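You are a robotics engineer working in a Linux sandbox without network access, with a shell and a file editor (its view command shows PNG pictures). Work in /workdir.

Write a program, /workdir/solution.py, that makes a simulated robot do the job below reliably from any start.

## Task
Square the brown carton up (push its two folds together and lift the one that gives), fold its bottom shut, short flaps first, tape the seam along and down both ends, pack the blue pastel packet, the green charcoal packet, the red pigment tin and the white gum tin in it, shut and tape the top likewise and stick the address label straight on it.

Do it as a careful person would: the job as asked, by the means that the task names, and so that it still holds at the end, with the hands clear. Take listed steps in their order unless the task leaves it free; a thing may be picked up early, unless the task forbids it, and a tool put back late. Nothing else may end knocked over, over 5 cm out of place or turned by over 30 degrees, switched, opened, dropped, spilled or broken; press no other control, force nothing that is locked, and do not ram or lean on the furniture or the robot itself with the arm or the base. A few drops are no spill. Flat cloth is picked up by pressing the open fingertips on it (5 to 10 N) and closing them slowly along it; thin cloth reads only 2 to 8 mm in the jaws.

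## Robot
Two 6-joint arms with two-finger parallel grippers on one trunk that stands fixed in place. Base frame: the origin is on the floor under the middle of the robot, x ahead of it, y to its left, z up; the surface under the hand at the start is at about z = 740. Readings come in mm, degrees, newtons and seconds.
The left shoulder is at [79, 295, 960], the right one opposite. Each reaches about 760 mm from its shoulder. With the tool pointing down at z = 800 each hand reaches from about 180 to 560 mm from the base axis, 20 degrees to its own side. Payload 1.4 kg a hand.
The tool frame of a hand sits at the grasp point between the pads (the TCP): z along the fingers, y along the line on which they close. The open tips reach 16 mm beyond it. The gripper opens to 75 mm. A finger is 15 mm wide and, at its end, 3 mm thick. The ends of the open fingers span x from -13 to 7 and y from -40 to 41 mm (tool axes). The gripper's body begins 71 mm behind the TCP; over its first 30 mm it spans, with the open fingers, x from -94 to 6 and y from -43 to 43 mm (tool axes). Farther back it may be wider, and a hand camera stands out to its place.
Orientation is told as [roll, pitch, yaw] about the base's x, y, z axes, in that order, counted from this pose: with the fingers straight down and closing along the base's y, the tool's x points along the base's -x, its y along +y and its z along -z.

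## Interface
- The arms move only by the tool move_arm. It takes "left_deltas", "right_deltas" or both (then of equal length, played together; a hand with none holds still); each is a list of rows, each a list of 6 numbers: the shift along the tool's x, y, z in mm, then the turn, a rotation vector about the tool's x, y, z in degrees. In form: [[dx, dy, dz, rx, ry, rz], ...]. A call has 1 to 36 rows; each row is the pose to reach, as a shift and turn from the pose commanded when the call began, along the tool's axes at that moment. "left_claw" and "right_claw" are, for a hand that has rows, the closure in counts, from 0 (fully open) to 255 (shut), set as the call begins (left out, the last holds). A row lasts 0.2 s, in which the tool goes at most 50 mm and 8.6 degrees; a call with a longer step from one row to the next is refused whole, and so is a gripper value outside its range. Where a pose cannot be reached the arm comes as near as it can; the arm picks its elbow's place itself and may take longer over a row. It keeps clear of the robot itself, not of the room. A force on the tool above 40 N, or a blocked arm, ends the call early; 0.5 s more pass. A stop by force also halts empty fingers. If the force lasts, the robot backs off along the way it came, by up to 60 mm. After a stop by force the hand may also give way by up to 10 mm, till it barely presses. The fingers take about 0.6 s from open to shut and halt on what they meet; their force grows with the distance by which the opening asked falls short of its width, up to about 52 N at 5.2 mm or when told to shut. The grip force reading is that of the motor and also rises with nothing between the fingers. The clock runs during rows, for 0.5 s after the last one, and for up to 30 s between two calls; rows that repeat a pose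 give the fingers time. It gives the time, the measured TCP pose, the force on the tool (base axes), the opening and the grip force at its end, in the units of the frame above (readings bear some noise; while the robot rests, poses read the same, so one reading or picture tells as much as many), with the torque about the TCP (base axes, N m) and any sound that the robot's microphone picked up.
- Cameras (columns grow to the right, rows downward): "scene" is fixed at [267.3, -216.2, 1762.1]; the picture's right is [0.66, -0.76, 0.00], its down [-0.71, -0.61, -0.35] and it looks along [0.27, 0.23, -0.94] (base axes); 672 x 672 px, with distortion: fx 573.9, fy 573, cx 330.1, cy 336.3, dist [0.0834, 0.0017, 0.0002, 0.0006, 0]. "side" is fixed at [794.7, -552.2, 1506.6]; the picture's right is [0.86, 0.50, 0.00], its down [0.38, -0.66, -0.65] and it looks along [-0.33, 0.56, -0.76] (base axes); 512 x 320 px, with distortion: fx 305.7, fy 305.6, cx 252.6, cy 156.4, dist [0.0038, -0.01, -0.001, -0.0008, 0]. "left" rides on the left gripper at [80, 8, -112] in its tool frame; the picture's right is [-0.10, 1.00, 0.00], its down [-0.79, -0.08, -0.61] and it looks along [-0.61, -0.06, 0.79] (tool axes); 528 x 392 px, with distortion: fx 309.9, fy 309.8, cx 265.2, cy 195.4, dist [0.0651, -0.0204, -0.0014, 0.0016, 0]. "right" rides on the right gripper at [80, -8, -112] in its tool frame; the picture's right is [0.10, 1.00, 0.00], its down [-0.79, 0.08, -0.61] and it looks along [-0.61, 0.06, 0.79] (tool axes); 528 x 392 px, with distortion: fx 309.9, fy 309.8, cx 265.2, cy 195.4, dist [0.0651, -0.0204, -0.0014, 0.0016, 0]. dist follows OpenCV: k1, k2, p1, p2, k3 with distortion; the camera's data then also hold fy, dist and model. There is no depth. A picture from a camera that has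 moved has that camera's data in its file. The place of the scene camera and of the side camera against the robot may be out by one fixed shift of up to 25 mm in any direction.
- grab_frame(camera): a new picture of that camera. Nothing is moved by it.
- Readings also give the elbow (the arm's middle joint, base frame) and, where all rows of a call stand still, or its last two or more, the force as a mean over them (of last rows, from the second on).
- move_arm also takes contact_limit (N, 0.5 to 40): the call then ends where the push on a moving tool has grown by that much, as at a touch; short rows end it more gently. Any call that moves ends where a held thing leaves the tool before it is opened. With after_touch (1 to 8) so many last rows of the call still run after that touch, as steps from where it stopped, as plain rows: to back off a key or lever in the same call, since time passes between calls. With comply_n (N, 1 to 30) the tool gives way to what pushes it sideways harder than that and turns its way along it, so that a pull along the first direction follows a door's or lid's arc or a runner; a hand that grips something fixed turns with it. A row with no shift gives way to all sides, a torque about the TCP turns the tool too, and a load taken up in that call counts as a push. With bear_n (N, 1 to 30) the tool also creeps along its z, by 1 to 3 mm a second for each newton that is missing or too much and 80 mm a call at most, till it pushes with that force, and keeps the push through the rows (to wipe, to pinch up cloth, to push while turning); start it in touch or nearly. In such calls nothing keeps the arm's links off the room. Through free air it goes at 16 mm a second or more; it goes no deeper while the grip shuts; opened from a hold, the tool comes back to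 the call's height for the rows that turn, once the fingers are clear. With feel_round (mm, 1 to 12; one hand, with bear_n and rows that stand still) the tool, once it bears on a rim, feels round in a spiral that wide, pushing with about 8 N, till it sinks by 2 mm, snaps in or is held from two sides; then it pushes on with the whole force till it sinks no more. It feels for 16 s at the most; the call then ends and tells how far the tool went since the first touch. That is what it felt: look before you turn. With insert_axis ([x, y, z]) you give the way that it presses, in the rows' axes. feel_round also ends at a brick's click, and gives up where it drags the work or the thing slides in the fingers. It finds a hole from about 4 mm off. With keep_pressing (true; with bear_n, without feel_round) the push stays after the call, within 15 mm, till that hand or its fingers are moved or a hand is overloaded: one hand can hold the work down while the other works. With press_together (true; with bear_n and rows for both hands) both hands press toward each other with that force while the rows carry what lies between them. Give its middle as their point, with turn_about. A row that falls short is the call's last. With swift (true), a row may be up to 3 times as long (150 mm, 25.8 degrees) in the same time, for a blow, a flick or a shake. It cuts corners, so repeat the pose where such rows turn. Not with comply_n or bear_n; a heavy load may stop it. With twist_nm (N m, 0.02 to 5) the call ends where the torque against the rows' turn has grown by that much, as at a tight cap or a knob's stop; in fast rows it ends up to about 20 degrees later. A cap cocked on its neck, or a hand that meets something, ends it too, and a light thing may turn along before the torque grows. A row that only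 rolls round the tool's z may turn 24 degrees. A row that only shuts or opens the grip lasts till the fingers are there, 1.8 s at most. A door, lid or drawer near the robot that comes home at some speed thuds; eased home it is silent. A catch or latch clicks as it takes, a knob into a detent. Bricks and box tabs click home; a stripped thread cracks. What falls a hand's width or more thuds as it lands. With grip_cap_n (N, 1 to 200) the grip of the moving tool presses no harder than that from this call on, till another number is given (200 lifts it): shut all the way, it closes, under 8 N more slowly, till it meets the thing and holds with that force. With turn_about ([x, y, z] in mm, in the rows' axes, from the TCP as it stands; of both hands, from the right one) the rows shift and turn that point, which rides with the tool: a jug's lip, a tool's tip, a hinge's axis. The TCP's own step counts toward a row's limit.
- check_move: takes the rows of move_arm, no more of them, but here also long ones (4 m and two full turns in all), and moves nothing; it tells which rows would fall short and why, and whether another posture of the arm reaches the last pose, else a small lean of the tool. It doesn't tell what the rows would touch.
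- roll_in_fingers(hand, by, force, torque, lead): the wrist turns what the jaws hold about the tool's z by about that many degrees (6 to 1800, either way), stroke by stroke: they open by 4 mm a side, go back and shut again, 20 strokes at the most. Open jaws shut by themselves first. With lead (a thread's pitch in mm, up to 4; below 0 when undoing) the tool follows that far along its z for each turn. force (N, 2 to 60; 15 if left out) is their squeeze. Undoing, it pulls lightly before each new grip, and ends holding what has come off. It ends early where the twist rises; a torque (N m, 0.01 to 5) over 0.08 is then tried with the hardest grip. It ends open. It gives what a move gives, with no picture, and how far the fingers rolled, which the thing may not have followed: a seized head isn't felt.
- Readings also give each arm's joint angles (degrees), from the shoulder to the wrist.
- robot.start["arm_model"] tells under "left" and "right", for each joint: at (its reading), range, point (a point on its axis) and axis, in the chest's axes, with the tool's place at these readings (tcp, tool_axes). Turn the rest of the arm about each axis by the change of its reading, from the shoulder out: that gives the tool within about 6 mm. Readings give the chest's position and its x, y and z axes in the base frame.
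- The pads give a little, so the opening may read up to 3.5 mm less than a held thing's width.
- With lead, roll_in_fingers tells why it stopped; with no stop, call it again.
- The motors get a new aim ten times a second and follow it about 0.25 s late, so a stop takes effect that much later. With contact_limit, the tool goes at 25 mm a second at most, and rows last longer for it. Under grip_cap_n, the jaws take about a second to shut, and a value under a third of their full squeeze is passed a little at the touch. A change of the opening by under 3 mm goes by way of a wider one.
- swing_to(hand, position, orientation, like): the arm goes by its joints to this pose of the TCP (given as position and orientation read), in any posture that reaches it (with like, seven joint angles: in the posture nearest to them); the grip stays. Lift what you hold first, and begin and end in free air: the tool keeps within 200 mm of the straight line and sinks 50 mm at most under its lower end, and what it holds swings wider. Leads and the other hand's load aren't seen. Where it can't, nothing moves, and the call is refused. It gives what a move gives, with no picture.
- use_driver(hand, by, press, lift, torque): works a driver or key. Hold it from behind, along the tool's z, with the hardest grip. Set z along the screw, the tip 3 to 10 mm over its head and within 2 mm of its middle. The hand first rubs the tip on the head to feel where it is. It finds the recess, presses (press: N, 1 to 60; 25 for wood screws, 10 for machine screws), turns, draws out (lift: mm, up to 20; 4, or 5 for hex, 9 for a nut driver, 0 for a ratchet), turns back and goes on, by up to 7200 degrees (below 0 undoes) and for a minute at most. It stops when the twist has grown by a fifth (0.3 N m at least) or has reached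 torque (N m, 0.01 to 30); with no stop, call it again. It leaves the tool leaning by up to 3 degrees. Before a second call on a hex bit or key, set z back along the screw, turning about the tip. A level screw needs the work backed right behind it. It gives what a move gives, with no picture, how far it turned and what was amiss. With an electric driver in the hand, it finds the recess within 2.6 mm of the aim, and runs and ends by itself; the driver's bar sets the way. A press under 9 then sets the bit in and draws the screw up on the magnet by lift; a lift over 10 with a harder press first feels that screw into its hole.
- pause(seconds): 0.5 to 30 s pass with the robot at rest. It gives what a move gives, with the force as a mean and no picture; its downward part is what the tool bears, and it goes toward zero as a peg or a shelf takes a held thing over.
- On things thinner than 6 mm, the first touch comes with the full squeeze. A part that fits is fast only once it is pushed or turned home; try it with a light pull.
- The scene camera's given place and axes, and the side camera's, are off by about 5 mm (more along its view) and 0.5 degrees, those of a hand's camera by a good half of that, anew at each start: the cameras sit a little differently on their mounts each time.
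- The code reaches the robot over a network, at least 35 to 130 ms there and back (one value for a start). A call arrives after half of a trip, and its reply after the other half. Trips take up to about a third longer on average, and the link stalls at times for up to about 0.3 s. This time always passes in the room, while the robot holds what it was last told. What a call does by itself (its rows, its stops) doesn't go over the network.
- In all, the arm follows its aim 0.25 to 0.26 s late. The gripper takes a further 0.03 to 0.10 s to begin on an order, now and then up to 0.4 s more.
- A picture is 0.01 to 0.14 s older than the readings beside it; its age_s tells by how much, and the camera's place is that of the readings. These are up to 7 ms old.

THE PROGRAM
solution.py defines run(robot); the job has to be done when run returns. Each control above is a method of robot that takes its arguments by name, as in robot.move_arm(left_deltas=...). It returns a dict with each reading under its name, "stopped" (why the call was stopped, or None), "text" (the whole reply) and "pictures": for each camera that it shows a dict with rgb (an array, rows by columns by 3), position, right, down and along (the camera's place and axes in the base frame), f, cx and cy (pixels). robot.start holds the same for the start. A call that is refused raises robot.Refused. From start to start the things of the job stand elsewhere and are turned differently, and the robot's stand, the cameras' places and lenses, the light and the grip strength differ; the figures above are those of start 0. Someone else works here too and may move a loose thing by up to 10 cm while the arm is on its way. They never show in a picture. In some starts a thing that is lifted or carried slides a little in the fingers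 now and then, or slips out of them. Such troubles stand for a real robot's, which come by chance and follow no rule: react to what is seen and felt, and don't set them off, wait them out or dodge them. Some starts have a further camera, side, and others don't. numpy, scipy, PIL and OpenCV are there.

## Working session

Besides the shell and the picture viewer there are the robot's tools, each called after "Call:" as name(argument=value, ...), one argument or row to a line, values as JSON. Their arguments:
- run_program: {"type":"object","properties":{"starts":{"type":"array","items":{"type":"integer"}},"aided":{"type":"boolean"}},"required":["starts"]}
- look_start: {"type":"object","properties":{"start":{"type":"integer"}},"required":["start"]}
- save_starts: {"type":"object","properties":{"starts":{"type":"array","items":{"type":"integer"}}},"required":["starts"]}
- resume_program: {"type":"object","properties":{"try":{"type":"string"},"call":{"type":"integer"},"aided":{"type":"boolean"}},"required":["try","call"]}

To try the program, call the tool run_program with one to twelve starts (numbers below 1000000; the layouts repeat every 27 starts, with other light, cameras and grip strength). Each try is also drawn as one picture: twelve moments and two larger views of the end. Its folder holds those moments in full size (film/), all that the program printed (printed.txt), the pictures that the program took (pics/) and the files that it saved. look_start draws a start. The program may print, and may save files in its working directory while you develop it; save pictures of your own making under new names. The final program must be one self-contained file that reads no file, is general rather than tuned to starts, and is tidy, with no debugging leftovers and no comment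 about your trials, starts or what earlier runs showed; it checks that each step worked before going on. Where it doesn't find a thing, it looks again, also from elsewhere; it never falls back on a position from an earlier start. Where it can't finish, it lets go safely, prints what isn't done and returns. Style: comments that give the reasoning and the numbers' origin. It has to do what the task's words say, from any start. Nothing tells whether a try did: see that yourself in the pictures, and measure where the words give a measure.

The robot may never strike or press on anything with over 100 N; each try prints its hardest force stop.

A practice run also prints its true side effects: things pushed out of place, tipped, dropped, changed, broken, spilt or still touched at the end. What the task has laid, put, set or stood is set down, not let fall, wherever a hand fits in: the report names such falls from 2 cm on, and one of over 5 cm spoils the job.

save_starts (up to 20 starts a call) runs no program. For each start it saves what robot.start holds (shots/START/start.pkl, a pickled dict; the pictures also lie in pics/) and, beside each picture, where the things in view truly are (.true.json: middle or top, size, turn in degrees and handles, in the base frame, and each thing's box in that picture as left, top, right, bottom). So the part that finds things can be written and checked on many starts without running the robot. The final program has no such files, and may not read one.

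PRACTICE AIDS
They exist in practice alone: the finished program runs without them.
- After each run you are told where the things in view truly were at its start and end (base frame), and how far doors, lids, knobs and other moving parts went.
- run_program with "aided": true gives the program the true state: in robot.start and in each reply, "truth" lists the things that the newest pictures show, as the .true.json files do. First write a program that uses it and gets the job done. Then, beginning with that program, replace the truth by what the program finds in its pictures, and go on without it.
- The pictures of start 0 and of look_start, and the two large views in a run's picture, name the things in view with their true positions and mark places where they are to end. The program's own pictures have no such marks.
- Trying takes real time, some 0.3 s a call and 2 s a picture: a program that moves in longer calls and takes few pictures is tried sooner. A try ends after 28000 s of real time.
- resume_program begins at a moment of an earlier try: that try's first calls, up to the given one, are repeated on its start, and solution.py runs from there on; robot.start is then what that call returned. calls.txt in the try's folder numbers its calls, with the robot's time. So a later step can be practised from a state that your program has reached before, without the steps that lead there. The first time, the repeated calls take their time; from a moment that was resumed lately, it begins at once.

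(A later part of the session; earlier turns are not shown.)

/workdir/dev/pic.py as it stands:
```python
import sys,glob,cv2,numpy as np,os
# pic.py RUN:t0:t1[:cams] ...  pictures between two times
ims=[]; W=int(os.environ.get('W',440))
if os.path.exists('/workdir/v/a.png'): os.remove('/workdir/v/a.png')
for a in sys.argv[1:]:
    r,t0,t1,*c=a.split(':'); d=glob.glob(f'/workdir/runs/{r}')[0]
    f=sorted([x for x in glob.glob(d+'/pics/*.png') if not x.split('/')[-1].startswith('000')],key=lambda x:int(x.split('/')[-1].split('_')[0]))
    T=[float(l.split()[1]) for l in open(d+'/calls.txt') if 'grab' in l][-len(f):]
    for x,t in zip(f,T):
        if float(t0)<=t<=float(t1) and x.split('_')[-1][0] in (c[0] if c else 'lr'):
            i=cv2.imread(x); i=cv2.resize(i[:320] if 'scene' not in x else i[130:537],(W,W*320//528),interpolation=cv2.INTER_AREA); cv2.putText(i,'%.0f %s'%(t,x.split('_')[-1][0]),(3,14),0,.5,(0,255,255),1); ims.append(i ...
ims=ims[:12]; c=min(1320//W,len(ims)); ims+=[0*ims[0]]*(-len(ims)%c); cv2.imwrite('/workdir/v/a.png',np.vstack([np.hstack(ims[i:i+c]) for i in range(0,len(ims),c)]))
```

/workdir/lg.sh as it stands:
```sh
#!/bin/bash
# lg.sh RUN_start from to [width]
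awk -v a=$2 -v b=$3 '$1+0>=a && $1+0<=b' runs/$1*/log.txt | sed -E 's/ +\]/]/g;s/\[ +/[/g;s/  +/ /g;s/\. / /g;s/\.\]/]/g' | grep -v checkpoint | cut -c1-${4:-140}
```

View /workdir/v/a.png

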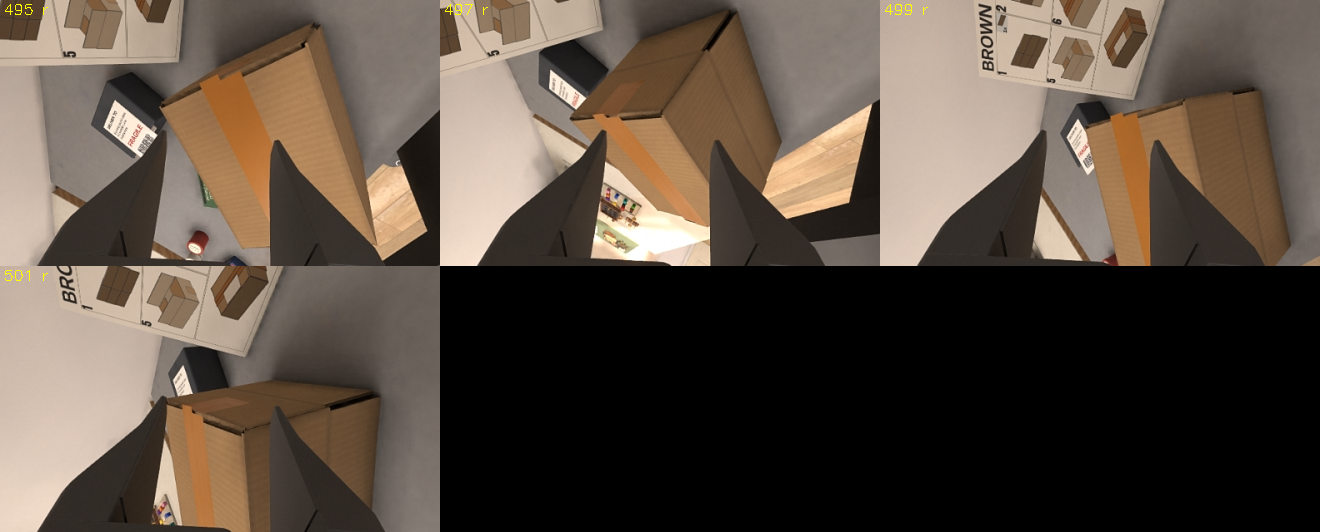

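```bash
cd /workdir; cat dev/new.py; cat dev/harness.py; cat src/40_vision.py
```

```text
import glob,pickle,json,time,sys,os
RESUME={}; NOLOG=1
for f_ in sorted(glob.glob('/workdir/src/*.py'))+['/workdir/dev/harness.py']: exec(compile(open(f_).read(),f_,'exec'))
np.set_printoptions(precision=2,suppress=True,linewidth=170)
def log(*a): print(*a)
def cam_of(p):
    U,_,V=np.linalg.svd(np.array([p['right'],p['down'],p['along']]).T); return np.array(p['position'],float),U@V
def draw(view,m,scale=1):
    im=np.ascontiguousarray(view.rgb[...,::-1]).copy(); im[~view.free]=im[~view.free]*.6+np.array([60,0,0])
    im=cv2.resize(im,None,fx=scale,fy=scale,interpolation=cv2.INTER_CUBIC)
    if m is not None:
        for p,v in zip(*m.points): cv2.circle(im,tuple(((p+.5)*scale-.5).round().astype(int)),1,(0,255,0) if v>.4 else (0,0,255),-1)
        cv2.putText(im,'%.2f'%m.share,(5,20),0,.6,(0,255,255),2)
    return im
def sheet(ims,cols,name='v/a.png',w=None):
    if w: ims=[cv2.resize(i,(w,int(w*i.shape[0]/i.shape[1])),interpolation=cv2.INTER_AREA) for i in ims]
    ims=ims+[0*ims[0]]*(-len(ims)%cols); cv2.imwrite('/workdir/'+name,np.vstack([np.hstack(ims[i:i+cols]) for i in range(0,len(ims),cols)]))
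def ori(o): return Rotation.from_euler('xyz',o,degrees=True).as_matrix()@DOWN
def load36(k,arms):
    d=pickle.load(open(f'/workdir/runs/036_start{k}/data.pkl','rb'))
    V=[View(e['pic'],arms[e['h']],np.array(e['r'][e['h']+'_joint angles'])[JOINTS],75) for e in d['D']]
    return V,{t['name']:t for e in [d['start']]+[e['g'] for e in d['D']] for t in e['truth']}
def ck(run,stage,robot=None):
    return loads(open(sorted(glob.glob(f'/workdir/runs/{run}/ck_{stage}_*.bin'),key=lambda s:float(s.split('_')[-1][:-4]))[-1],'rb').read(),robot)
def saved(run): return loads(open(f'/workdir/runs/{run}/views.bin','rb').read())
class Fake:
    """ideal robot without a world, for trying the planning"""
    Refused=RuntimeError
    def __init__(s,k=0,start=None):
        s.start=start or pickle.load(open(f'/workdir/shots/{k}/start.pkl','rb')); s.r=dict(s.start,stopped=None); s.t=0
        s.cmd={h:np.array(s.start[h+'_joint angles'])[JOINTS] for h in HANDS}; s.trace=[]
    def move_arm(s,**k):
        for h in HANDS:
            if h+'_deltas' in k:
                rows=np.array(k[h+'_deltas']); n=len(rows); c=nominal_chain(h,s.cmd[h]); P=stepped((c.place,c.axes),rows)
                s.cmd[h]=q=nominal_joints(h,P[0][-1],P[1][-1])[0]; s.r[h+'_joint angles']=np.insert(q,2,0)
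            if h+'_claw' in k: s.r[h+'_opening']=75*(1-k[h+'_claw']/255)
        s.t+=.2*n+.6; return dict(s.r)
    def check_move(s,**k): return {'text':''}
    def swing_to(s,**k): return dict(s.r)
    def pause(s,seconds): s.t+=seconds; return dict(s.r)
    def grab_frame(s,camera): return s.start
def crop(v,cam,c,r,S=420,m=None):
    px,d=v.project(cam,np.array(c,float)); h=r*v.focal[0]/d
    M=np.array([[S/2/h,0,S/2-px[0]*S/2/h],[0,S/2/h,S/2-px[1]*S/2/h]])
    im=cv2.warpAffine(np.ascontiguousarray(v.rgb[...,::-1]),M,(S,S),flags=cv2.INTER_CUBIC)
    if m is not None:
        for p,w in zip(*m.points): cv2.circle(im,tuple((M[:,:2]@p+M[:,2]).round().astype(int)),2,(0,255,0) if w>.4 else (255,0,255),-1)
        cv2.putText(im,'%.2f'%m.share,(5,20),0,.6,(0,255,255),2)
    return im
def load37(k):
    V,T=saved(f'037_start{k}'); arms={h:Arm(h) for h in HANDS}; E=Eyes(arms)
    arms['left'].errors,arms['right'].errors,E.cov=pickle.load(open(f'/workdir/dev/cal{k}.pkl','rb')); return V,T,E
import pickle,io,zlib,base64,sys,time,traceback,types
np.set_printoptions(precision=1,suppress=True,linewidth=170)
_G=globals(); LOG=[]; TRUTH={}; NOW=[0.]; VIEWS=[]
def _names():
    N={id(v):k for k,v in _G.items() if isinstance(v,(type,types.FunctionType))}
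    N.update({id(v):('GOODS',k) for k,v in GOODS.items()}); return N
def dumps(o):
    N=_names(); f=io.BytesIO()
    class P(pickle.Pickler):
        def persistent_id(s,x):
            if isinstance(x,Spy): return 'ROBOT'
            if isinstance(x,(type,types.FunctionType)) and id(x) in N and getattr(x,'__module__','')==__name__: return N[id(x)]
    P(f).dump(o); return zlib.compress(f.getvalue(),3)
def loads(b,robot=None):
    class U(pickle.Unpickler):
        def persistent_load(s,k): return robot if k=='ROBOT' else GOODS[k[1]] if isinstance(k,tuple) else _G[k]
    return U(io.BytesIO(zlib.decompress(b))).load()
def _vget(s):
    d=dict(s.__dict__); d['gain']=(s.image[...,:3].mean((0,1))/s.rgb.mean((0,1))); del d['image']; d['rgb']=cv2.imencode('.jpg',s.rgb[...,::-1],[1,97])[1]; d['free']=cv2.imencode('.png',s.free.astype('u1'))[1]; return d
def _vset(s,d):
    s.__dict__.update(d); s.rgb=cv2.imdecode(d['rgb'],1)[...,::-1]; s.free=cv2.imdecode(d['free'],0)>0; s.image=cv2.GaussianBlur((s.rgb*d['gain']).astype('f4'),(0,0),.8)
    s.image=np.dstack([s.image,table_brightness(s.image,s.free)])
View.__getstate__=_vget; View.__setstate__=_vset
def log(*a):
    with open('log.txt','a') as f: print('%.1f'%NOW[0],*a,file=f)
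class Spy:
    def __init__(s,r): s.r=r; s.start=r.start; s.Refused=r.Refused; s.take(r.start)
    def take(s,rep):
        NOW[0]=rep.get('time_s',NOW[0])
        for t in rep.get('truth',[]) or []: TRUTH[t['name']]=dict(t,t=NOW[0])
    def __getattr__(s,n):
        def call(**k):
            rep=getattr(s.r,n)(**k); s.take(rep)
            odd=[x for x in rep if 'out of reach' in x]
            if rep.get('stopped') or odd: log('STOP',rep.get('stopped'),[(x,rep[x]) for x in odd],[np.round(rep.get(h+'_joint angles'))for h in HANDS])
            if rep.get('heard'): log('heard',rep['heard'])
            return rep
        return call
def checkpoint(scene,stage):
    scene.body.reply={k:v for k,v in scene.body.reply.items() if k!='pictures'}
    open('ck_%s_%.2f.bin'%(stage,NOW[0]),'wb').write(dumps(scene)); log('== checkpoint',stage)
def restore(robot):
    for t,b in sorted(RESUME.items(),key=lambda x:abs(x[0]-robot.start['time_s'])):
        if abs(t-robot.start['time_s'])<2: return loads(base64.b64decode(b),robot)
def run(robot):
    robot=Spy(robot); scene=restore(robot) or Scene(robot)
    try: main(scene)
    except Exception: print('FAILED at',NOW[0],traceback.format_exc().strip().split('\n')[-1]); log(' < '.join('%s:%d'%(f.name,f.lineno) for f in traceback.extract_tb(sys.exc_info()[2])[::-1] if f.name!='g'))
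    open('views.bin','wb').write(dumps((VIEWS,TRUTH)))
TN={'blue packet':'blue pastel packet','green packet':'green charcoal packet','red tin':'red pigment tin','white tin':'white gum tin','carton':'brown carton','gun':'red tape gun','label':'address label'}
def traced(name):
    f=_G[name]
    def g(*a,**k):
        log('>',name,*[x for x in a if isinstance(x,(str,int,float))])
        try: return f(*a,**k)
        except GiveUp as e: log('!',name,e); raise
    g.__name__=name; _G[name]=g
_fit=Eyes.fit
def fit(s,thing,views,*a,**k):
    r=_fit(s,thing,views,*a,**k); log('fit',len(views),'share %.2f'%r.share,r.place,'%.1f'%heading(r.axes[:,0]),'moved',r.place-thing.place,r.shape if len(r.shape) else ''); return r
if 'NOLOG' not in _G: Eyes.fit=fit
def tr(name):
    t=TRUTH.get(TN.get(name,name)); return t and (t['centre'],t.get('yaw'),t.get('tilt'),round(NOW[0]-t['t']))
def ctruth():
    A=[];B=[];DA=[];DB=[]; T={k[13:]:v for k,v in TRUTH.items() if k.startswith('brown carton ') and v['t']>=NOW[0]-.5}
    for s_,(a,w,h,ax) in dict(front=(0,-86.75,50.5,[1,0,0]),back=(0,86.75,50.5,[-1,0,0]),left=(-121.75,0,47,[0,0,-1]),right=(121.75,0,47,[0,0,1])).items():
        for e,sg in(('bottom',-1),('top',1)):
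            t=T.get('%s %s flap'%(s_,e))
            if t:
                A.append([a,sg*h,w]);B.append(t['pivot'])
                if w: DA.append(np.array(ax)*sg*100); DB.append(np.array(t['axis'])*100)
    ang={''.join(w[0] for w in k.split()):round(t['now']) for k,t in sorted(T.items()) if 'now' in t and k!='back wall' and abs(t['now'])>1.5}
    if len(A)<3: return None,None,ang
    A=np.array(A,float);B=np.array(B,float); R=Rotation.align_vectors(np.vstack([B-B.mean(0)]+DB),np.vstack([A-A.mean(0)]+DA))[0].as_matrix()
    return B.mean(0)-R@A.mean(0),R,ang
def I(a): return ','.join(str(int(round(x))) for x in a)
def pr(body,tag='',hands=HANDS,cam='scene'):
    body.robot.grab_frame(camera=cam); c,R,ang=ctruth(); s=tag
    for h in hands: p=body.pose(h)[0]; s+=' %s %s e %s F %s'%(h[0].upper(),I(p),I(p-body.aim(h).place),I(body.felt(h)))
    if c is not None: s+=' | c %s hd %.0f up %s'%(I(c),heading(R[:,0]),I(100*R[2]))
    log(s,' '.join('%s=%d'%x for x in ang.items()))
WATCH=[0]; _move=Body.move
def move(s,goals,*a,**k):
    _move(s,goals,*a,**k)
    if WATCH[0] and sys._getframe(1).f_code.co_name in WATCH[0]: pr(s,'',list(goals))
Body.move=move
_picture=Scene.picture
def picture(s,hand):
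    v=_picture(s,hand)
    return v
Scene.picture=picture
_send=Body.send
def send(s,commands,*a,**k):
    r=_send(s,commands,*a,**k)
    if 'NOLOG' not in _G:
        f=sys._getframe(1); names=[]
        while f and len(names)<2:
            if f.f_code.co_name not in('play','move','g','follow','send'): names.append(f.f_code.co_name)
            f=f.f_back
        with open('moves.txt','a') as o: print('%.1f'%NOW[0],'<'.join(names),*['%s %s e %s F %s ft %s o %.0f;'%(h[0].upper(),I(s.pose(h)[0]),I(s.pose(h)[0]-s.aim(h).place),I(s.felt(h)),I(s.reply[h+'_ft_force']),s.opening(h)) for h in commands],file=o)
    return r
Body.send=send


# ---------------------------------------------------------------- pictures

def finger_hulls(opening):
    """Convex pieces that cover the hand as its camera sees it (tool axes)."""
    # Distance from the tip, least x and thickness of a finger, read off the pictures.
    cuts = ((0, -6, 2), (26, -32, 7), (64, -75, 25), (90, -94, 27))
    hulls = []
    for s in (-1, 1):
        rings = [[(x, s * (opening / 2 + y), 16 - t) for x in (low, 7) for y in (0, thick)] for t, low, thick in cuts]
        hulls += [vec(*a, *b) for a, b in zip(rings, rings[1:])]
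    return hulls + [block(-94, 6, -50, 50, -85, -61).corners]


class View:
    """One picture of a hand camera, with the posture in which it was taken."""

    def __init__(self, picture, arm, q, opening, other_arm):
        self.hand, self.q, self.load = arm.hand, q, arm.load
        self.rgb = np.asarray(picture["rgb"])
        self.focal = vec(picture["f"], picture.get("fy", picture["f"]))
        self.centre = vec(picture["cx"], picture["cy"])
        self.dist = np.asarray(picture.get("dist", np.zeros(5)), float)
        self.size = vec(*self.rgb.shape[1::-1])
        hand_mask = np.zeros(self.rgb.shape[:2], np.uint8)
        for hull in finger_hulls(opening):
            cv2.fillConvexPoly(hand_mask, cv2.convexHull(self.project(MOUNT[arm.hand], hull)[0].astype(np.int32)), 1)
        hidden = cv2.dilate(hand_mask, np.ones((11, 11), np.uint8))
        if len(arm.held):
            outline = cv2.convexHull(self.project(MOUNT[arm.hand], arm.held[:, :3])[0].astype(np.int32))
            cv2.polylines(cv2.fillConvexPoly(hidden, outline, 1), [outline], True, 1, 24)
        for pixel, depth, radius in zip(*self.project(arm.camera(q), other_arm[0]), other_arm[1]):
            if depth > radius + 5 and np.abs(pixel - self.centre).max() < 480:
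                cv2.circle(hidden, tuple(pixel.astype(int).tolist()), int(self.focal[0] * (radius + 5) / depth), 1, -1)
        self.free = hidden == 0
        # The fingers are neutral grey, which gives the camera's colour cast.
        own = self.rgb[cv2.erode(hand_mask, np.ones((25, 25), np.uint8)) > 0].mean(0)
        self.image = cv2.GaussianBlur((self.rgb * own.mean() / own).astype(np.float32), (0, 0), 0.8)
        self.image = np.dstack([self.image, table_brightness(self.image, self.free)])

    def project(self, camera, points):
        """Pixels and depths of points."""
        p = (points - camera[0]) @ camera[1]
        depth = p[..., 2]
        x, y = (np.clip(p[..., k] / np.maximum(depth, 1), -1.6, 1.6) for k in (0, 1))
        k1, k2, p1, p2, k3 = self.dist
        r2 = np.minimum(x * x + y * y, 1.5)
        gain = 1 + r2 * (k1 + r2 * (k2 + r2 * k3))
        bent = (x * gain + 2 * p1 * x * y + p2 * (r2 + 2 * x * x), y * gain + 2 * p2 * x * y + p1 * (r2 + 2 * y * y))
        return np.stack(bent, -1) * self.focal + self.centre, depth

    def shows(self, pixels, depth):
        inside = (depth > 30) & (pixels > 3).all(-1) & (pixels < self.size - 4).all(-1)
        i = np.clip(pixels, 0, self.size - 1).astype(int)
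        return inside & self.free[i[..., 1], i[..., 0]]

    def sample(self, image, pixels):
        p = pixels.astype(np.float32)
        return cv2.remap(image, p[..., 0], p[..., 1], cv2.INTER_LINEAR, borderMode=cv2.BORDER_REPLICATE)


def ramp(value, zero, one):
    return np.clip((value - zero) / (one - zero), 0, 1)


# Brightness, red against blue, and green against both.  Of the logarithms, shade changes only the first.
OPPONENT = vec([1 / 3, 1 / 3, 1 / 3], [1, 0, -1], [-0.5, 1, -0.5]).T


def tones(rgb):
    return np.moveaxis(np.log(rgb + 10) @ OPPONENT, -1, 0)


def table_brightness(image, free):
    """How bright the grey table is, or would be, at each pixel; sunlight falls on parts of it."""
    light, warm, green = tones(image[::4, ::4])
    greyness = free[::4, ::4] / (0.005 + (warm + 0.04) ** 2 + green ** 2) + 1e-3
    level = np.median(light[greyness >= np.percentile(greyness, 92)])
    for _ in range(4):
        weight = greyness / (1 + ((light - level) / 0.2) ** 2) ** 2
        level = cv2.GaussianBlur(weight * light, (0, 0), 11) / cv2.GaussianBlur(weight, (0, 0), 11)
    return cv2.resize(level, image.shape[1::-1]).astype(np.float32)


def likeness(colour, pixels):
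    """How well pixels (red, green, blue, the table's brightness) suit a colour, from 0 to 1."""
    light, warm, green = tones(pixels[..., :3])
    light = light - pixels[..., 3]
    neutral = ramp(np.abs(warm - 0.05), 0.4, 0.3) * ramp(np.abs(green), 0.16, 0.1)
    return {"brown": ramp(warm, 0.15, 0.35) * ramp(green, -0.25, -0.12),
            "orange": ramp(warm, 0.55, 0.75),
            "red": ramp(warm, 0.3, 0.55) * ramp(green, -0.08, -0.2),
            "green": ramp(green, 0.05, 0.14) * ramp(warm, 0.25, 0.1),
            "blue": ramp(warm, -0.15, -0.35),
            "grey": ramp(np.abs(warm + 0.02), 0.2, 0.1) * ramp(np.abs(light), 0.5, 0.2),
            "pale": ramp(light, -0.7, -0.35) * neutral,
            "black": ramp(light, -0.3, -0.6) * neutral,
            "white": ramp(light, 0.03, 0.3) * neutral}[colour]


# ---------------------------------------------------------------- fitting a model to the edges in pictures

def edge_points(view, camera, parts, spacing):
    """Points on those edges of the parts that the view should show: part, own place, outward step."""
    found = []
    for k, (shape, pose, _) in enumerate(parts):
        eye = (camera[0] - pose[0]) @ pose[1]
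        facing = shape.normals @ eye > shape.offsets
        a, b = shape.corners[shape.edges[:, 0]], shape.corners[shape.edges[:, 1]]
        outline = facing[shape.edges[:, 2]] != facing[shape.edges[:, 3]]
        count = norm(np.cross(unit(a - eye), unit(b - eye))) * view.focal[0] / spacing
        for i in np.flatnonzero(outline & (count > 0.3) & (norm(b - a) > 4)):
            n = int(min(count[i], 40)) + 1
            own = a[i] + np.outer((np.arange(n) + 0.5) / n, b[i] - a[i])
            out = unit(np.cross(b[i] - a[i], a[i] - eye))
            out *= np.sign(out @ (a[i] - shape.middle))
            found.append(np.c_[np.full(n, k), own, np.tile(out, (n, 1)), np.tile(unit(b[i] - a[i]), (n, 1))])
    found = np.vstack(found or [np.zeros((0, 10))])
    index, own, out, along = found[:, 0].astype(int), found[:, 1:4], found[:, 4:7], found[:, 7:]
    keep = view.shows(*view.project(camera, placed(parts, index, own)))
    # Left out too: edges that are hidden, and those where a part of the same colour carries on flush.
    beside = placed(parts, index, own + 1.5 * out)
    colours = np.array([part.colour for part in parts])[index, None]
    for shape, pose, colour in parts:
        behind = beside + np.where(colours == colour, 3, -3) * unit(beside - camera[0])
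        keep &= ~shape.hides((camera[0] - pose[0]) @ pose[1], (behind - pose[0]) @ pose[1])
    return index[keep], own[keep], out[keep], along[keep]


def placed(parts, index, own):
    places, axes = (np.array([part.pose[k] for part in parts]) for k in (0, 1))
    return places[index] + apply(axes[index], own)


def edge_candidates(view, pixels, normals, colours, reach):
    """Offsets along the normals and strengths (0 to 1) of the five best edges near each pixel."""
    steps = np.arange(-reach - 4, reach + 5.0)
    line = pixels[:, None] + steps[:, None] * normals[:, None]
    tangents = normals[:, None, ::-1] * vec(1, -1)
    samples = np.mean([view.sample(view.image, line + t * tangents) for t in (-3, -1, 1, 3)], 0)
    rgb = samples[..., :3]
    slope = norm((rgb[:, 4:-2] - rgb[:, 2:-4]) @ OPPONENT * vec(1, 1.5, 2))
    here, before, after = slope[:, 1:-1], slope[:, :-2], slope[:, 2:]
    # A step of a tenth of the brightness counts as half an edge; of white things, which glare, half as much.
    faint = np.where(colours == "white", 0.05, 0.1)[:, None] * (rgb[:, 4:-4].mean(-1) + 15)
    strength = (here >= before) * (here > after) * here ** 2 / (here ** 2 + faint ** 2)
    strength *= view.shows(line[:, 4:-4], np.inf)
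    for colour in set(colours):
        strength[colours == colour] *= 0.25 + 0.75 * likeness(colour, samples[colours == colour, 1:-7])
    offsets = steps[4:-4] + 0.5 * (before - after) / np.minimum(before - 2 * here + after, -1e-6)
    best = np.argsort(-strength * np.exp(-(steps[4:-4] / reach) ** 2 / 2), 1)[:, :5]
    return np.take_along_axis(offsets, best, 1).clip(-reach, reach), np.take_along_axis(strength, best, 1)


def best_match(J, offsets, strengths, mean, cov, tries):
    """The change of the unknowns that lays most points on edges.

    Robust least squares with a shrinking tolerance, begun from many draws of the prior.
    """
    information = np.linalg.inv(cov)
    draws = np.random.default_rng(0).standard_normal((tries, len(mean))) @ np.linalg.cholesky(cov).T
    change = np.vstack([0 * mean, mean + draws[1:]])
    spread = np.sqrt(np.median(((J @ cov) * J).sum(1))) if tries > 1 else 3
    products = (J[:, :, None] * J[:, None, :]).reshape(len(J), -1)
    for tolerance in np.geomspace(max(spread / 2, 2), 1.0, 9):
        miss = offsets - (change @ J.T)[..., None]
        votes = strengths / (1 + (miss / (2 * tolerance)) ** 2) ** 2
        pick = votes.argmax(-1)[..., None]
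        vote, miss = np.take_along_axis(votes, pick, -1)[..., 0], np.take_along_axis(miss, pick, -1)[..., 0]
        weight = vote / tolerance ** 2
        H = (weight @ products).reshape(len(change), len(mean), -1)
        g = (weight * miss) @ J + apply(H, change)
        change = np.linalg.solve(H + information, (g + information @ mean)[..., None])[..., 0]
    k = np.argmax(vote.sum(1) - 0.5 * (((change - mean) @ information) * (change - mean)).sum(1))
    return change[k], H[k], g[k], vote[k]


Match = namedtuple("Match", "camera x H g share points")


def match_view(view, model, camera, x, cov):
    """Fit camera pose and model to one picture, given their joint covariance.

    H and g hold what the picture says: a change d from the fitted values costs d H d - 2 g d.
    """
    prior_camera, prior_x, match = camera, x, None
    for tries in (60, 12, 1):
        parts = model(x)
        index, own, out, along = edge_points(view, camera, parts, 7)
        if len(index) < 10:
            return None
        points = placed(parts, index, own)
        pixels = view.project(camera, points)[0]
        tangents = unit(view.project(camera, placed(parts, index, own + 0.1 * along))[0] - pixels)
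        normals = tangents[:, ::-1] * vec(1, -1)
        normals *= np.sign(((view.project(camera, placed(parts, index, own + out))[0] - pixels) * normals).sum(1))[:, None]
        moved = [view.project(stepped(camera, step), points)[0] for step in 0.01 * np.eye(6)]
        moved += [view.project(camera, placed(model(x + step), index, own))[0] for step in 0.01 * np.eye(len(x))]
        J = ((np.array(moved) - pixels) * normals).sum(-1).T / 0.01
        spread = np.sqrt(np.percentile(((J @ cov) * J).sum(1), 80))
        reach = int({60: np.clip(2.5 * spread, 8, 90), 12: np.clip(spread / 2, 6, 16), 1: 5}[tries])
        colours = np.array([part.colour for part in parts])[index]
        mean = np.r_[pose_step(camera, prior_camera), prior_x - x]
        offsets, strengths = edge_candidates(view, pixels, normals, colours, reach)
        change, H, g, vote = best_match(J, offsets, strengths, mean, cov, tries if tries == 60 else 1)
        camera, x = stepped(camera, change[:6]), x + change[6:]
        match = Match(camera, x, H, g - H @ change, vote.mean(), (pixels + (J @ change)[:, None] * normals, vote))
    return match


class Thing:
    """A model at a pose; build(pose, shape) gives its parts, shape being its angles or other variable measures."""

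    def __init__(self, build, pose, shape=()):
        self.build, self.pose, self.shape = build, pose, np.array(shape, float)
        self.share = 0.0        # how much of its outline was found on edges when it was fitted
        self.faint = False      # whether it has been missed in a picture although it was there
        self.spread = None      # how uncertain the fit left shift, turn and shape

    @property
    def place(self):
        return self.pose[0]

    @property
    def axes(self):
        return self.pose[1]

    def parts(self):
        return self.build(self.pose, self.shape)

    def changed(self, change):
        return Thing(self.build, (self.place + change[:3], from_rotvec(change[3:6]) @ self.axes), self.shape + change[6:])


# What the arm's error model leaves unexplained at the camera.
JITTER = vec(1, 1, 1, 0.2, 0.2, 0.2)


class Eyes:
    """Fits things to pictures, and with them the errors of both arms."""

    def __init__(self, arms):
        self.arms = arms
        self.cov = np.diag(np.tile(ERROR_SPREAD, 2) ** 2)

    def camera(self, view):
        return self.arms[view.hand].camera(view.q, load=view.load)

    def fit(self, thing, views, spread, learn=False, least=0.4):
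        """The thing as the views show it.  spread: how far its shift, turn and shape may be off (0: known)."""
        spread = np.asarray(spread, float)
        free = np.eye(len(spread))[spread > 0]
        n, m = len(ERRORS), len(free)
        prior = np.r_[self.arms["left"].errors, self.arms["right"].errors, np.zeros(m)]
        information = block_diag(np.linalg.inv(self.cov), np.diag(spread[spread > 0] ** -2))
        jitter = np.diag(np.r_[JITTER, np.zeros(m)] ** 2)

        def model(x):
            return [part for part in thing.changed(x @ free).parts() if part.colour]

        def expected(view, z):
            own = n * HANDS.index(view.hand)
            trials = z[own:own + n] + 0.01 * np.eye(n + 1, n, -1)
            places, axes = self.arms[view.hand].camera(view.q, trials, view.load)
            T = np.zeros((6 + m, len(z)))
            T[:6, own:own + n] = pose_step((places[0], axes[0]), (places[1:], axes[1:])).T / 0.01
            T[6:, 2 * n:] = np.eye(m)
            return (places[0], axes[0]), T

        def solve(matches, z):
            H, g = information.copy(), information @ (prior - z)
            for k, match in matches.items():
                camera, T = expected(views[k], z)
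                miss = np.r_[pose_step(match.camera, camera), z[2 * n:] - match.x]
                soften = np.linalg.inv(np.eye(6 + m) + match.H @ jitter)
                H += T.T @ soften @ match.H @ T
                g += T.T @ soften @ (match.g - match.H @ miss)
            cov = np.linalg.inv(H)
            return z + cov @ g, cov

        # Each view is matched with the help of those before it, then again with the help of all the others.
        # Any of the first few may lead, in case the leading one locks on to something else.
        best = None
        for lead in range(min(3, len(views))):
            matches, z, tried = {}, prior, {}
            for k in [*np.roll(range(len(views)), -lead)] * min(2, len(views)):
                matches.pop(k, None)
                z, cov = solve(matches, z)
                camera, T = expected(views[k], z)
                match = tried[k] = match_view(views[k], model, camera, z[2 * n:], T @ cov @ T.T + jitter)
                if match and match.share > least:
                    matches[k] = match
                    z = solve(matches, z)[0]
            votes = [match.points[1] for match in tried.values() if match]
            share = np.concatenate(votes).mean() if matches else 0.0
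            if best is None or share > best[0]:
                best = share, solve(matches, z), tried
            if len(matches) == len(votes) and share > least + 0.2:
                break
        share, (z, cov), tried = best
        found = thing.changed(z[2 * n:] @ free)
        found.share, found.spread, found.matches = share, np.sqrt(np.diag(cov)[2 * n:]) @ free, tried
        if learn and share > least + 0.15:
            self.arms["left"].errors, self.arms["right"].errors, self.cov = z[:n], z[n:2 * n], cov[:2 * n, :2 * n]
        return found
```

```bash
cd /workdir; python dev/pic.py 060_start12:490:502 060_start12:1302:1313 060_start13:1035:1049; ls runs/060_start10/pics | sed -n 100,104p; head -c 600 runs/060_start10/calls.txt
```

```text
247_left.png
250_left.json
250_left.png
252_left.json
252_left.png
1 2.6 s move_arm
2 6.8 s move_arm
3 6.9 s grab_frame
4 9.1 s move_arm
5 9.3 s grab_frame
6 11.4 s move_arm
7 11.4 s grab_frame
8 19.3 s move_arm
9 19.3 s grab_frame
10 21.4 s move_arm
11 21.4 s grab_frame
12 24.1 s move_arm
13 24.1 s grab_frame
14 26.2 s move_arm
15 26.2 s grab_frame
16 28.1 s move_arm
17 28.1 s grab_frame
18 33.3 s move_arm
19 39.8 s move_arm
20 39.8 s grab_frame
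21 42.4 s move_arm
22 42.5 s grab_frame
23 45.1 s move_arm
24 45.2 s grab_frame
25 47.6 s move_arm
26 47.7 s grab_frame
27 50.1 s move_arm
28 50.2 s grab_frame
29 52.2 s move_arm
30 52.3 s grab_frame
31 54.3 s move_a
```

View /workdir/v/a.png

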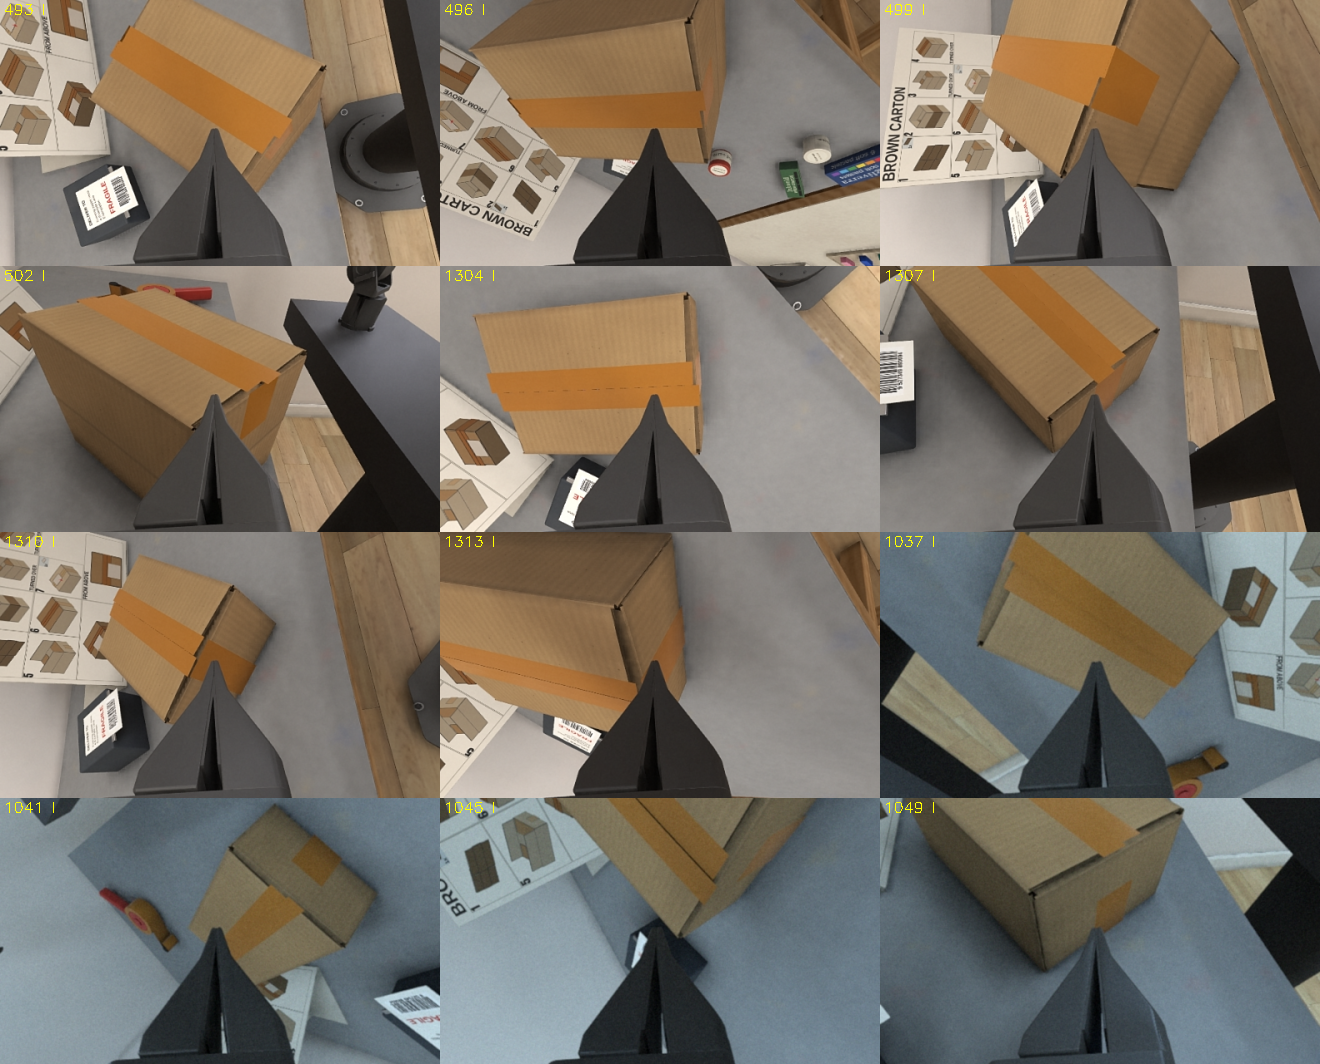

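```bash
cd /workdir; W=660 python dev/pic.py 060_start12:498:502 060_start12:1309:1313; ./lg.sh 060_start13 935 1012 150 | cut -d'|' -f1,2 | sed 's/up 0,.*//' ; ./lg.sh 060_start12 1195 1275 150 | sed 's/up 0,.*//'
```

```text
940.8 fit 2 share 0.77 [454.3 -58.9 794] -60.2 moved [0.8 -1.4 0] [92.2 90 90 90 90 50.5 97.4 51 97.9]
956.7 R 527,-183,797 e 3,-1,0 F 2,2,0 L 412,18,844 e -2,7,-4 F 2,-2,-18 | c 448,-49,792 hd -58 
958.3 heard rip
958.3 R 521,-170,799 e 0,6,3 F 0,7,-1 L 412,16,845 e -3,5,-3 F 3,-4,-18 | c 448,-49,792 hd -58 
960.2 heard rip
960.2 R 518,-172,831 e -2,2,-5 F 0,5,-2 L 412,16,845 e -3,5,-3 F 3,-4,-18 | c 448,-49,792 hd -58 
962.1 heard rip
962.1 R 508,-161,858 e -3,-3,-5 F 2,1,-2 L 412,18,844 e -2,7,-4 F 2,-2,-18 | c 448,-49,792 hd -58 
966.7 R 509,-165,848 e 0,-11,-12 F 2,2,-8 L 413,17,846 e -2,6,-2 F 2,-2,-15 | c 448,-49,792 hd -58 
970.8 heard rip, rip
970.8 R 439,-50,849 e -4,-11,-11 F 0,0,-5 L 413,17,845 e -2,6,-3 F 2,-2,-15 | c 448,-49,792 hd -58 
974.9 fit 1 share 0.72 [449.1 -60.4 794] -60.1 moved [-3.8 -3.9 0] [92.2 90 90 90 90 90 97.4 90 97.9]
986.9 allowed True [13 41 93 34 26 -63]
988.6 heard rip
988.6 R 411,-11,851 e -9,-2,-9 F -2,-1,-2 L 458,49,848 e -2,-1,0 F 0,0,-10 | c 448,-49,792 hd -58 
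990.3 heard rip
990.3 R 398,20,854 e -5,1,-6 F -1,0,-2 L 459,49,848 e -2,-1,0 F 0,0,-10 | c 448,-49,792 hd -58 
992.6 STOP None [('right hand out of reach, approached as far as the arm can', 'row 8 (row 8: the arm would meet the other arm; short by 7.0 mm and 1.
992.6 heard rip
992.6 R 381,61,833 e 0,0,0 F 0,0,-3 L 459,49,847 e 0,0,0 F 0,0,0 | c 448,-49,792 hd -58 
993.5 STOP None [('right hand out of reach, approached as far as the arm can', 'row 1 (row 1: the arm would meet the other arm; short by 16.0 mm and 4
993.5 R 381,61,834 e 0,0,0 F 0,0,-3 L 459,49,848 e 0,0,0 F 0,0,0 | c 448,-49,792 hd -58 
995.4 R 387,49,815 e 6,-8,19 F 1,-4,-4 L 462,66,838 e 2,16,-10 F -2,0,-15 | c 448,-49,792 hd -58 
997.1 heard snap
997.1 R 392,55,818 e 10,-2,22 F 8,1,-11 L 463,68,837 e 3,18,-11 F -2,-1,-15 | c 448,-49,792 hd -58 
998.4 STOP None [('right hand out of reach, approached as far as the arm can', 'row 3 (row 3: the arm would meet the other arm; short by 7.0 mm and 1.
998.4 R 378,70,821 e 0,0,0 F 0,0,-4 L 463,67,837 e 0,0,0 F 0,0,0 | c 448,-49,792 hd -58 
999.4 STOP None [('left hand out of reach, approached as far as the arm can', 'row 1 (row 1: the arm would meet the other arm; short by 22.0 mm and 3.
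1000.3 agree left True [-0.1 -0.7 -0.7 -0.7 -1.2 0] [-0.1 -0.7 -0.7 -0.7 -1.2 0]
1001.1 agree right True [-0.1 0 0 0.6 -0.4 1.1] [0 0.1 -0.1 0.6 0.4 0.7]
1011.6 > put_gun
1209.0 STOP stopped in row 3 (right hand): the arm was blocked; the commanded pose is now the measured one [] [array([38., 23., 0., 109., 12., 89., -2
1210.6 R 589,-156,802 e 6,-1,5 F 0,1,1 L 421,4,850 e -3,7,2 F 3,-3,-20 | c 481,-46,792 hd -41 
1213.6 STOP stopped in row 3 (right hand): the arm was blocked; the commanded pose is now the measured one [] [array([38., 22., 0., 109., 13., 89., -2
1215.2 heard rip
1215.2 R 578,-145,804 e -2,7,8 F -4,4,0 L 424,2,855 e 0,5,7 F 5,-5,-20 | c 481,-46,792 hd -41 
1217.2 heard rip
1217.2 R 577,-141,843 e 0,9,7 F -3,2,-3 L 427,0,859 e 3,2,11 F 5,-5,-21 | c 481,-46,792 hd -41 
1218.9 R 571,-138,871 e 10,-3,8 F -1,0,-2 L 426,-1,859 e 2,2,11 F 4,-3,-22 | c 481,-46,792 hd -41 
1223.4 R 554,-131,853 e -4,1,-7 F 1,0,-7 L 427,0,860 e 3,3,12 F 4,-4,-19 | c 481,-46,792 hd -41 
1227.6 heard rip, rip, rip
1227.6 R 459,-47,851 e -4,-7,-9 F 2,3,-9 L 427,0,860 e 3,3,12 F 4,-4,-19 | c 481,-46,792 hd -41 
1229.3 agree left False [0 0 0 0 0 0] [-0.5 -9 1.8 -10.2 0.9 -0.7]
1232.5 fit 1 share 0.63 [474.8 -58.2 794] -44.1 moved [-2.3 -4.3 0] [92.3 90 90 90 90 90 97.1 90 99.7]
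1239.3 agree left True [-1.2 7.8 -3.6 11.4 -4.5 1.4] [0.7 -1.7 0.7 -1.8 3.3 -2.5]
1246.7 allowed True [17 41 94 5 38 -5]
1248.4 heard rip
1248.4 R 430,-21,852 e -2,-4,-8 F -2,-2,-3 L 495,11,847 e -4,2,-1 F 0,-2,-11 | c 481,-46,792 hd -42 
1250.3 heard rip
1250.3 R 409,0,857 e 1,-5,-3 F 1,0,-6 L 495,11,847 e -4,2,-1 F 0,-2,-12 | c 481,-46,792 hd -42 
1252.7 heard rip
1252.7 R 378,33,830 e 5,-7,0 F 1,0,-2 L 494,12,846 e -4,3,-2 F 0,-2,-15 | c 481,-46,792 hd -42 
1257.2 R 386,16,829 e 8,-19,3 F 5,-1,-1 L 494,12,845 e -5,3,-3 F -1,-1,-15 | c 481,-46,792 hd -42 
1258.7 heard rip
1258.7 R 386,17,799 e 9,-19,3 F 3,-3,-1 L 494,12,845 e -5,3,-3 F -1,-1,-14 | c 481,-46,792 hd -42 
1260.4 heard snap, rip, snap
1260.4 R 380,23,796 e 2,-13,0 F 6,2,-6 L 494,12,846 e -5,3,-2 F -1,-1,-15 | c 481,-46,792 hd -42 
1261.9 R 355,56,800 e -1,0,-4 F -1,-1,3 L 495,12,846 e -4,2,-2 F 0,-2,-15 | c 481,-46,792 hd -42 
1268.0 agree right True [-0.4 -0.5 0 0.3 -0.2 0.1] [-0.3 -0.8 0.1 0.3 -0.4 -0.5]
```

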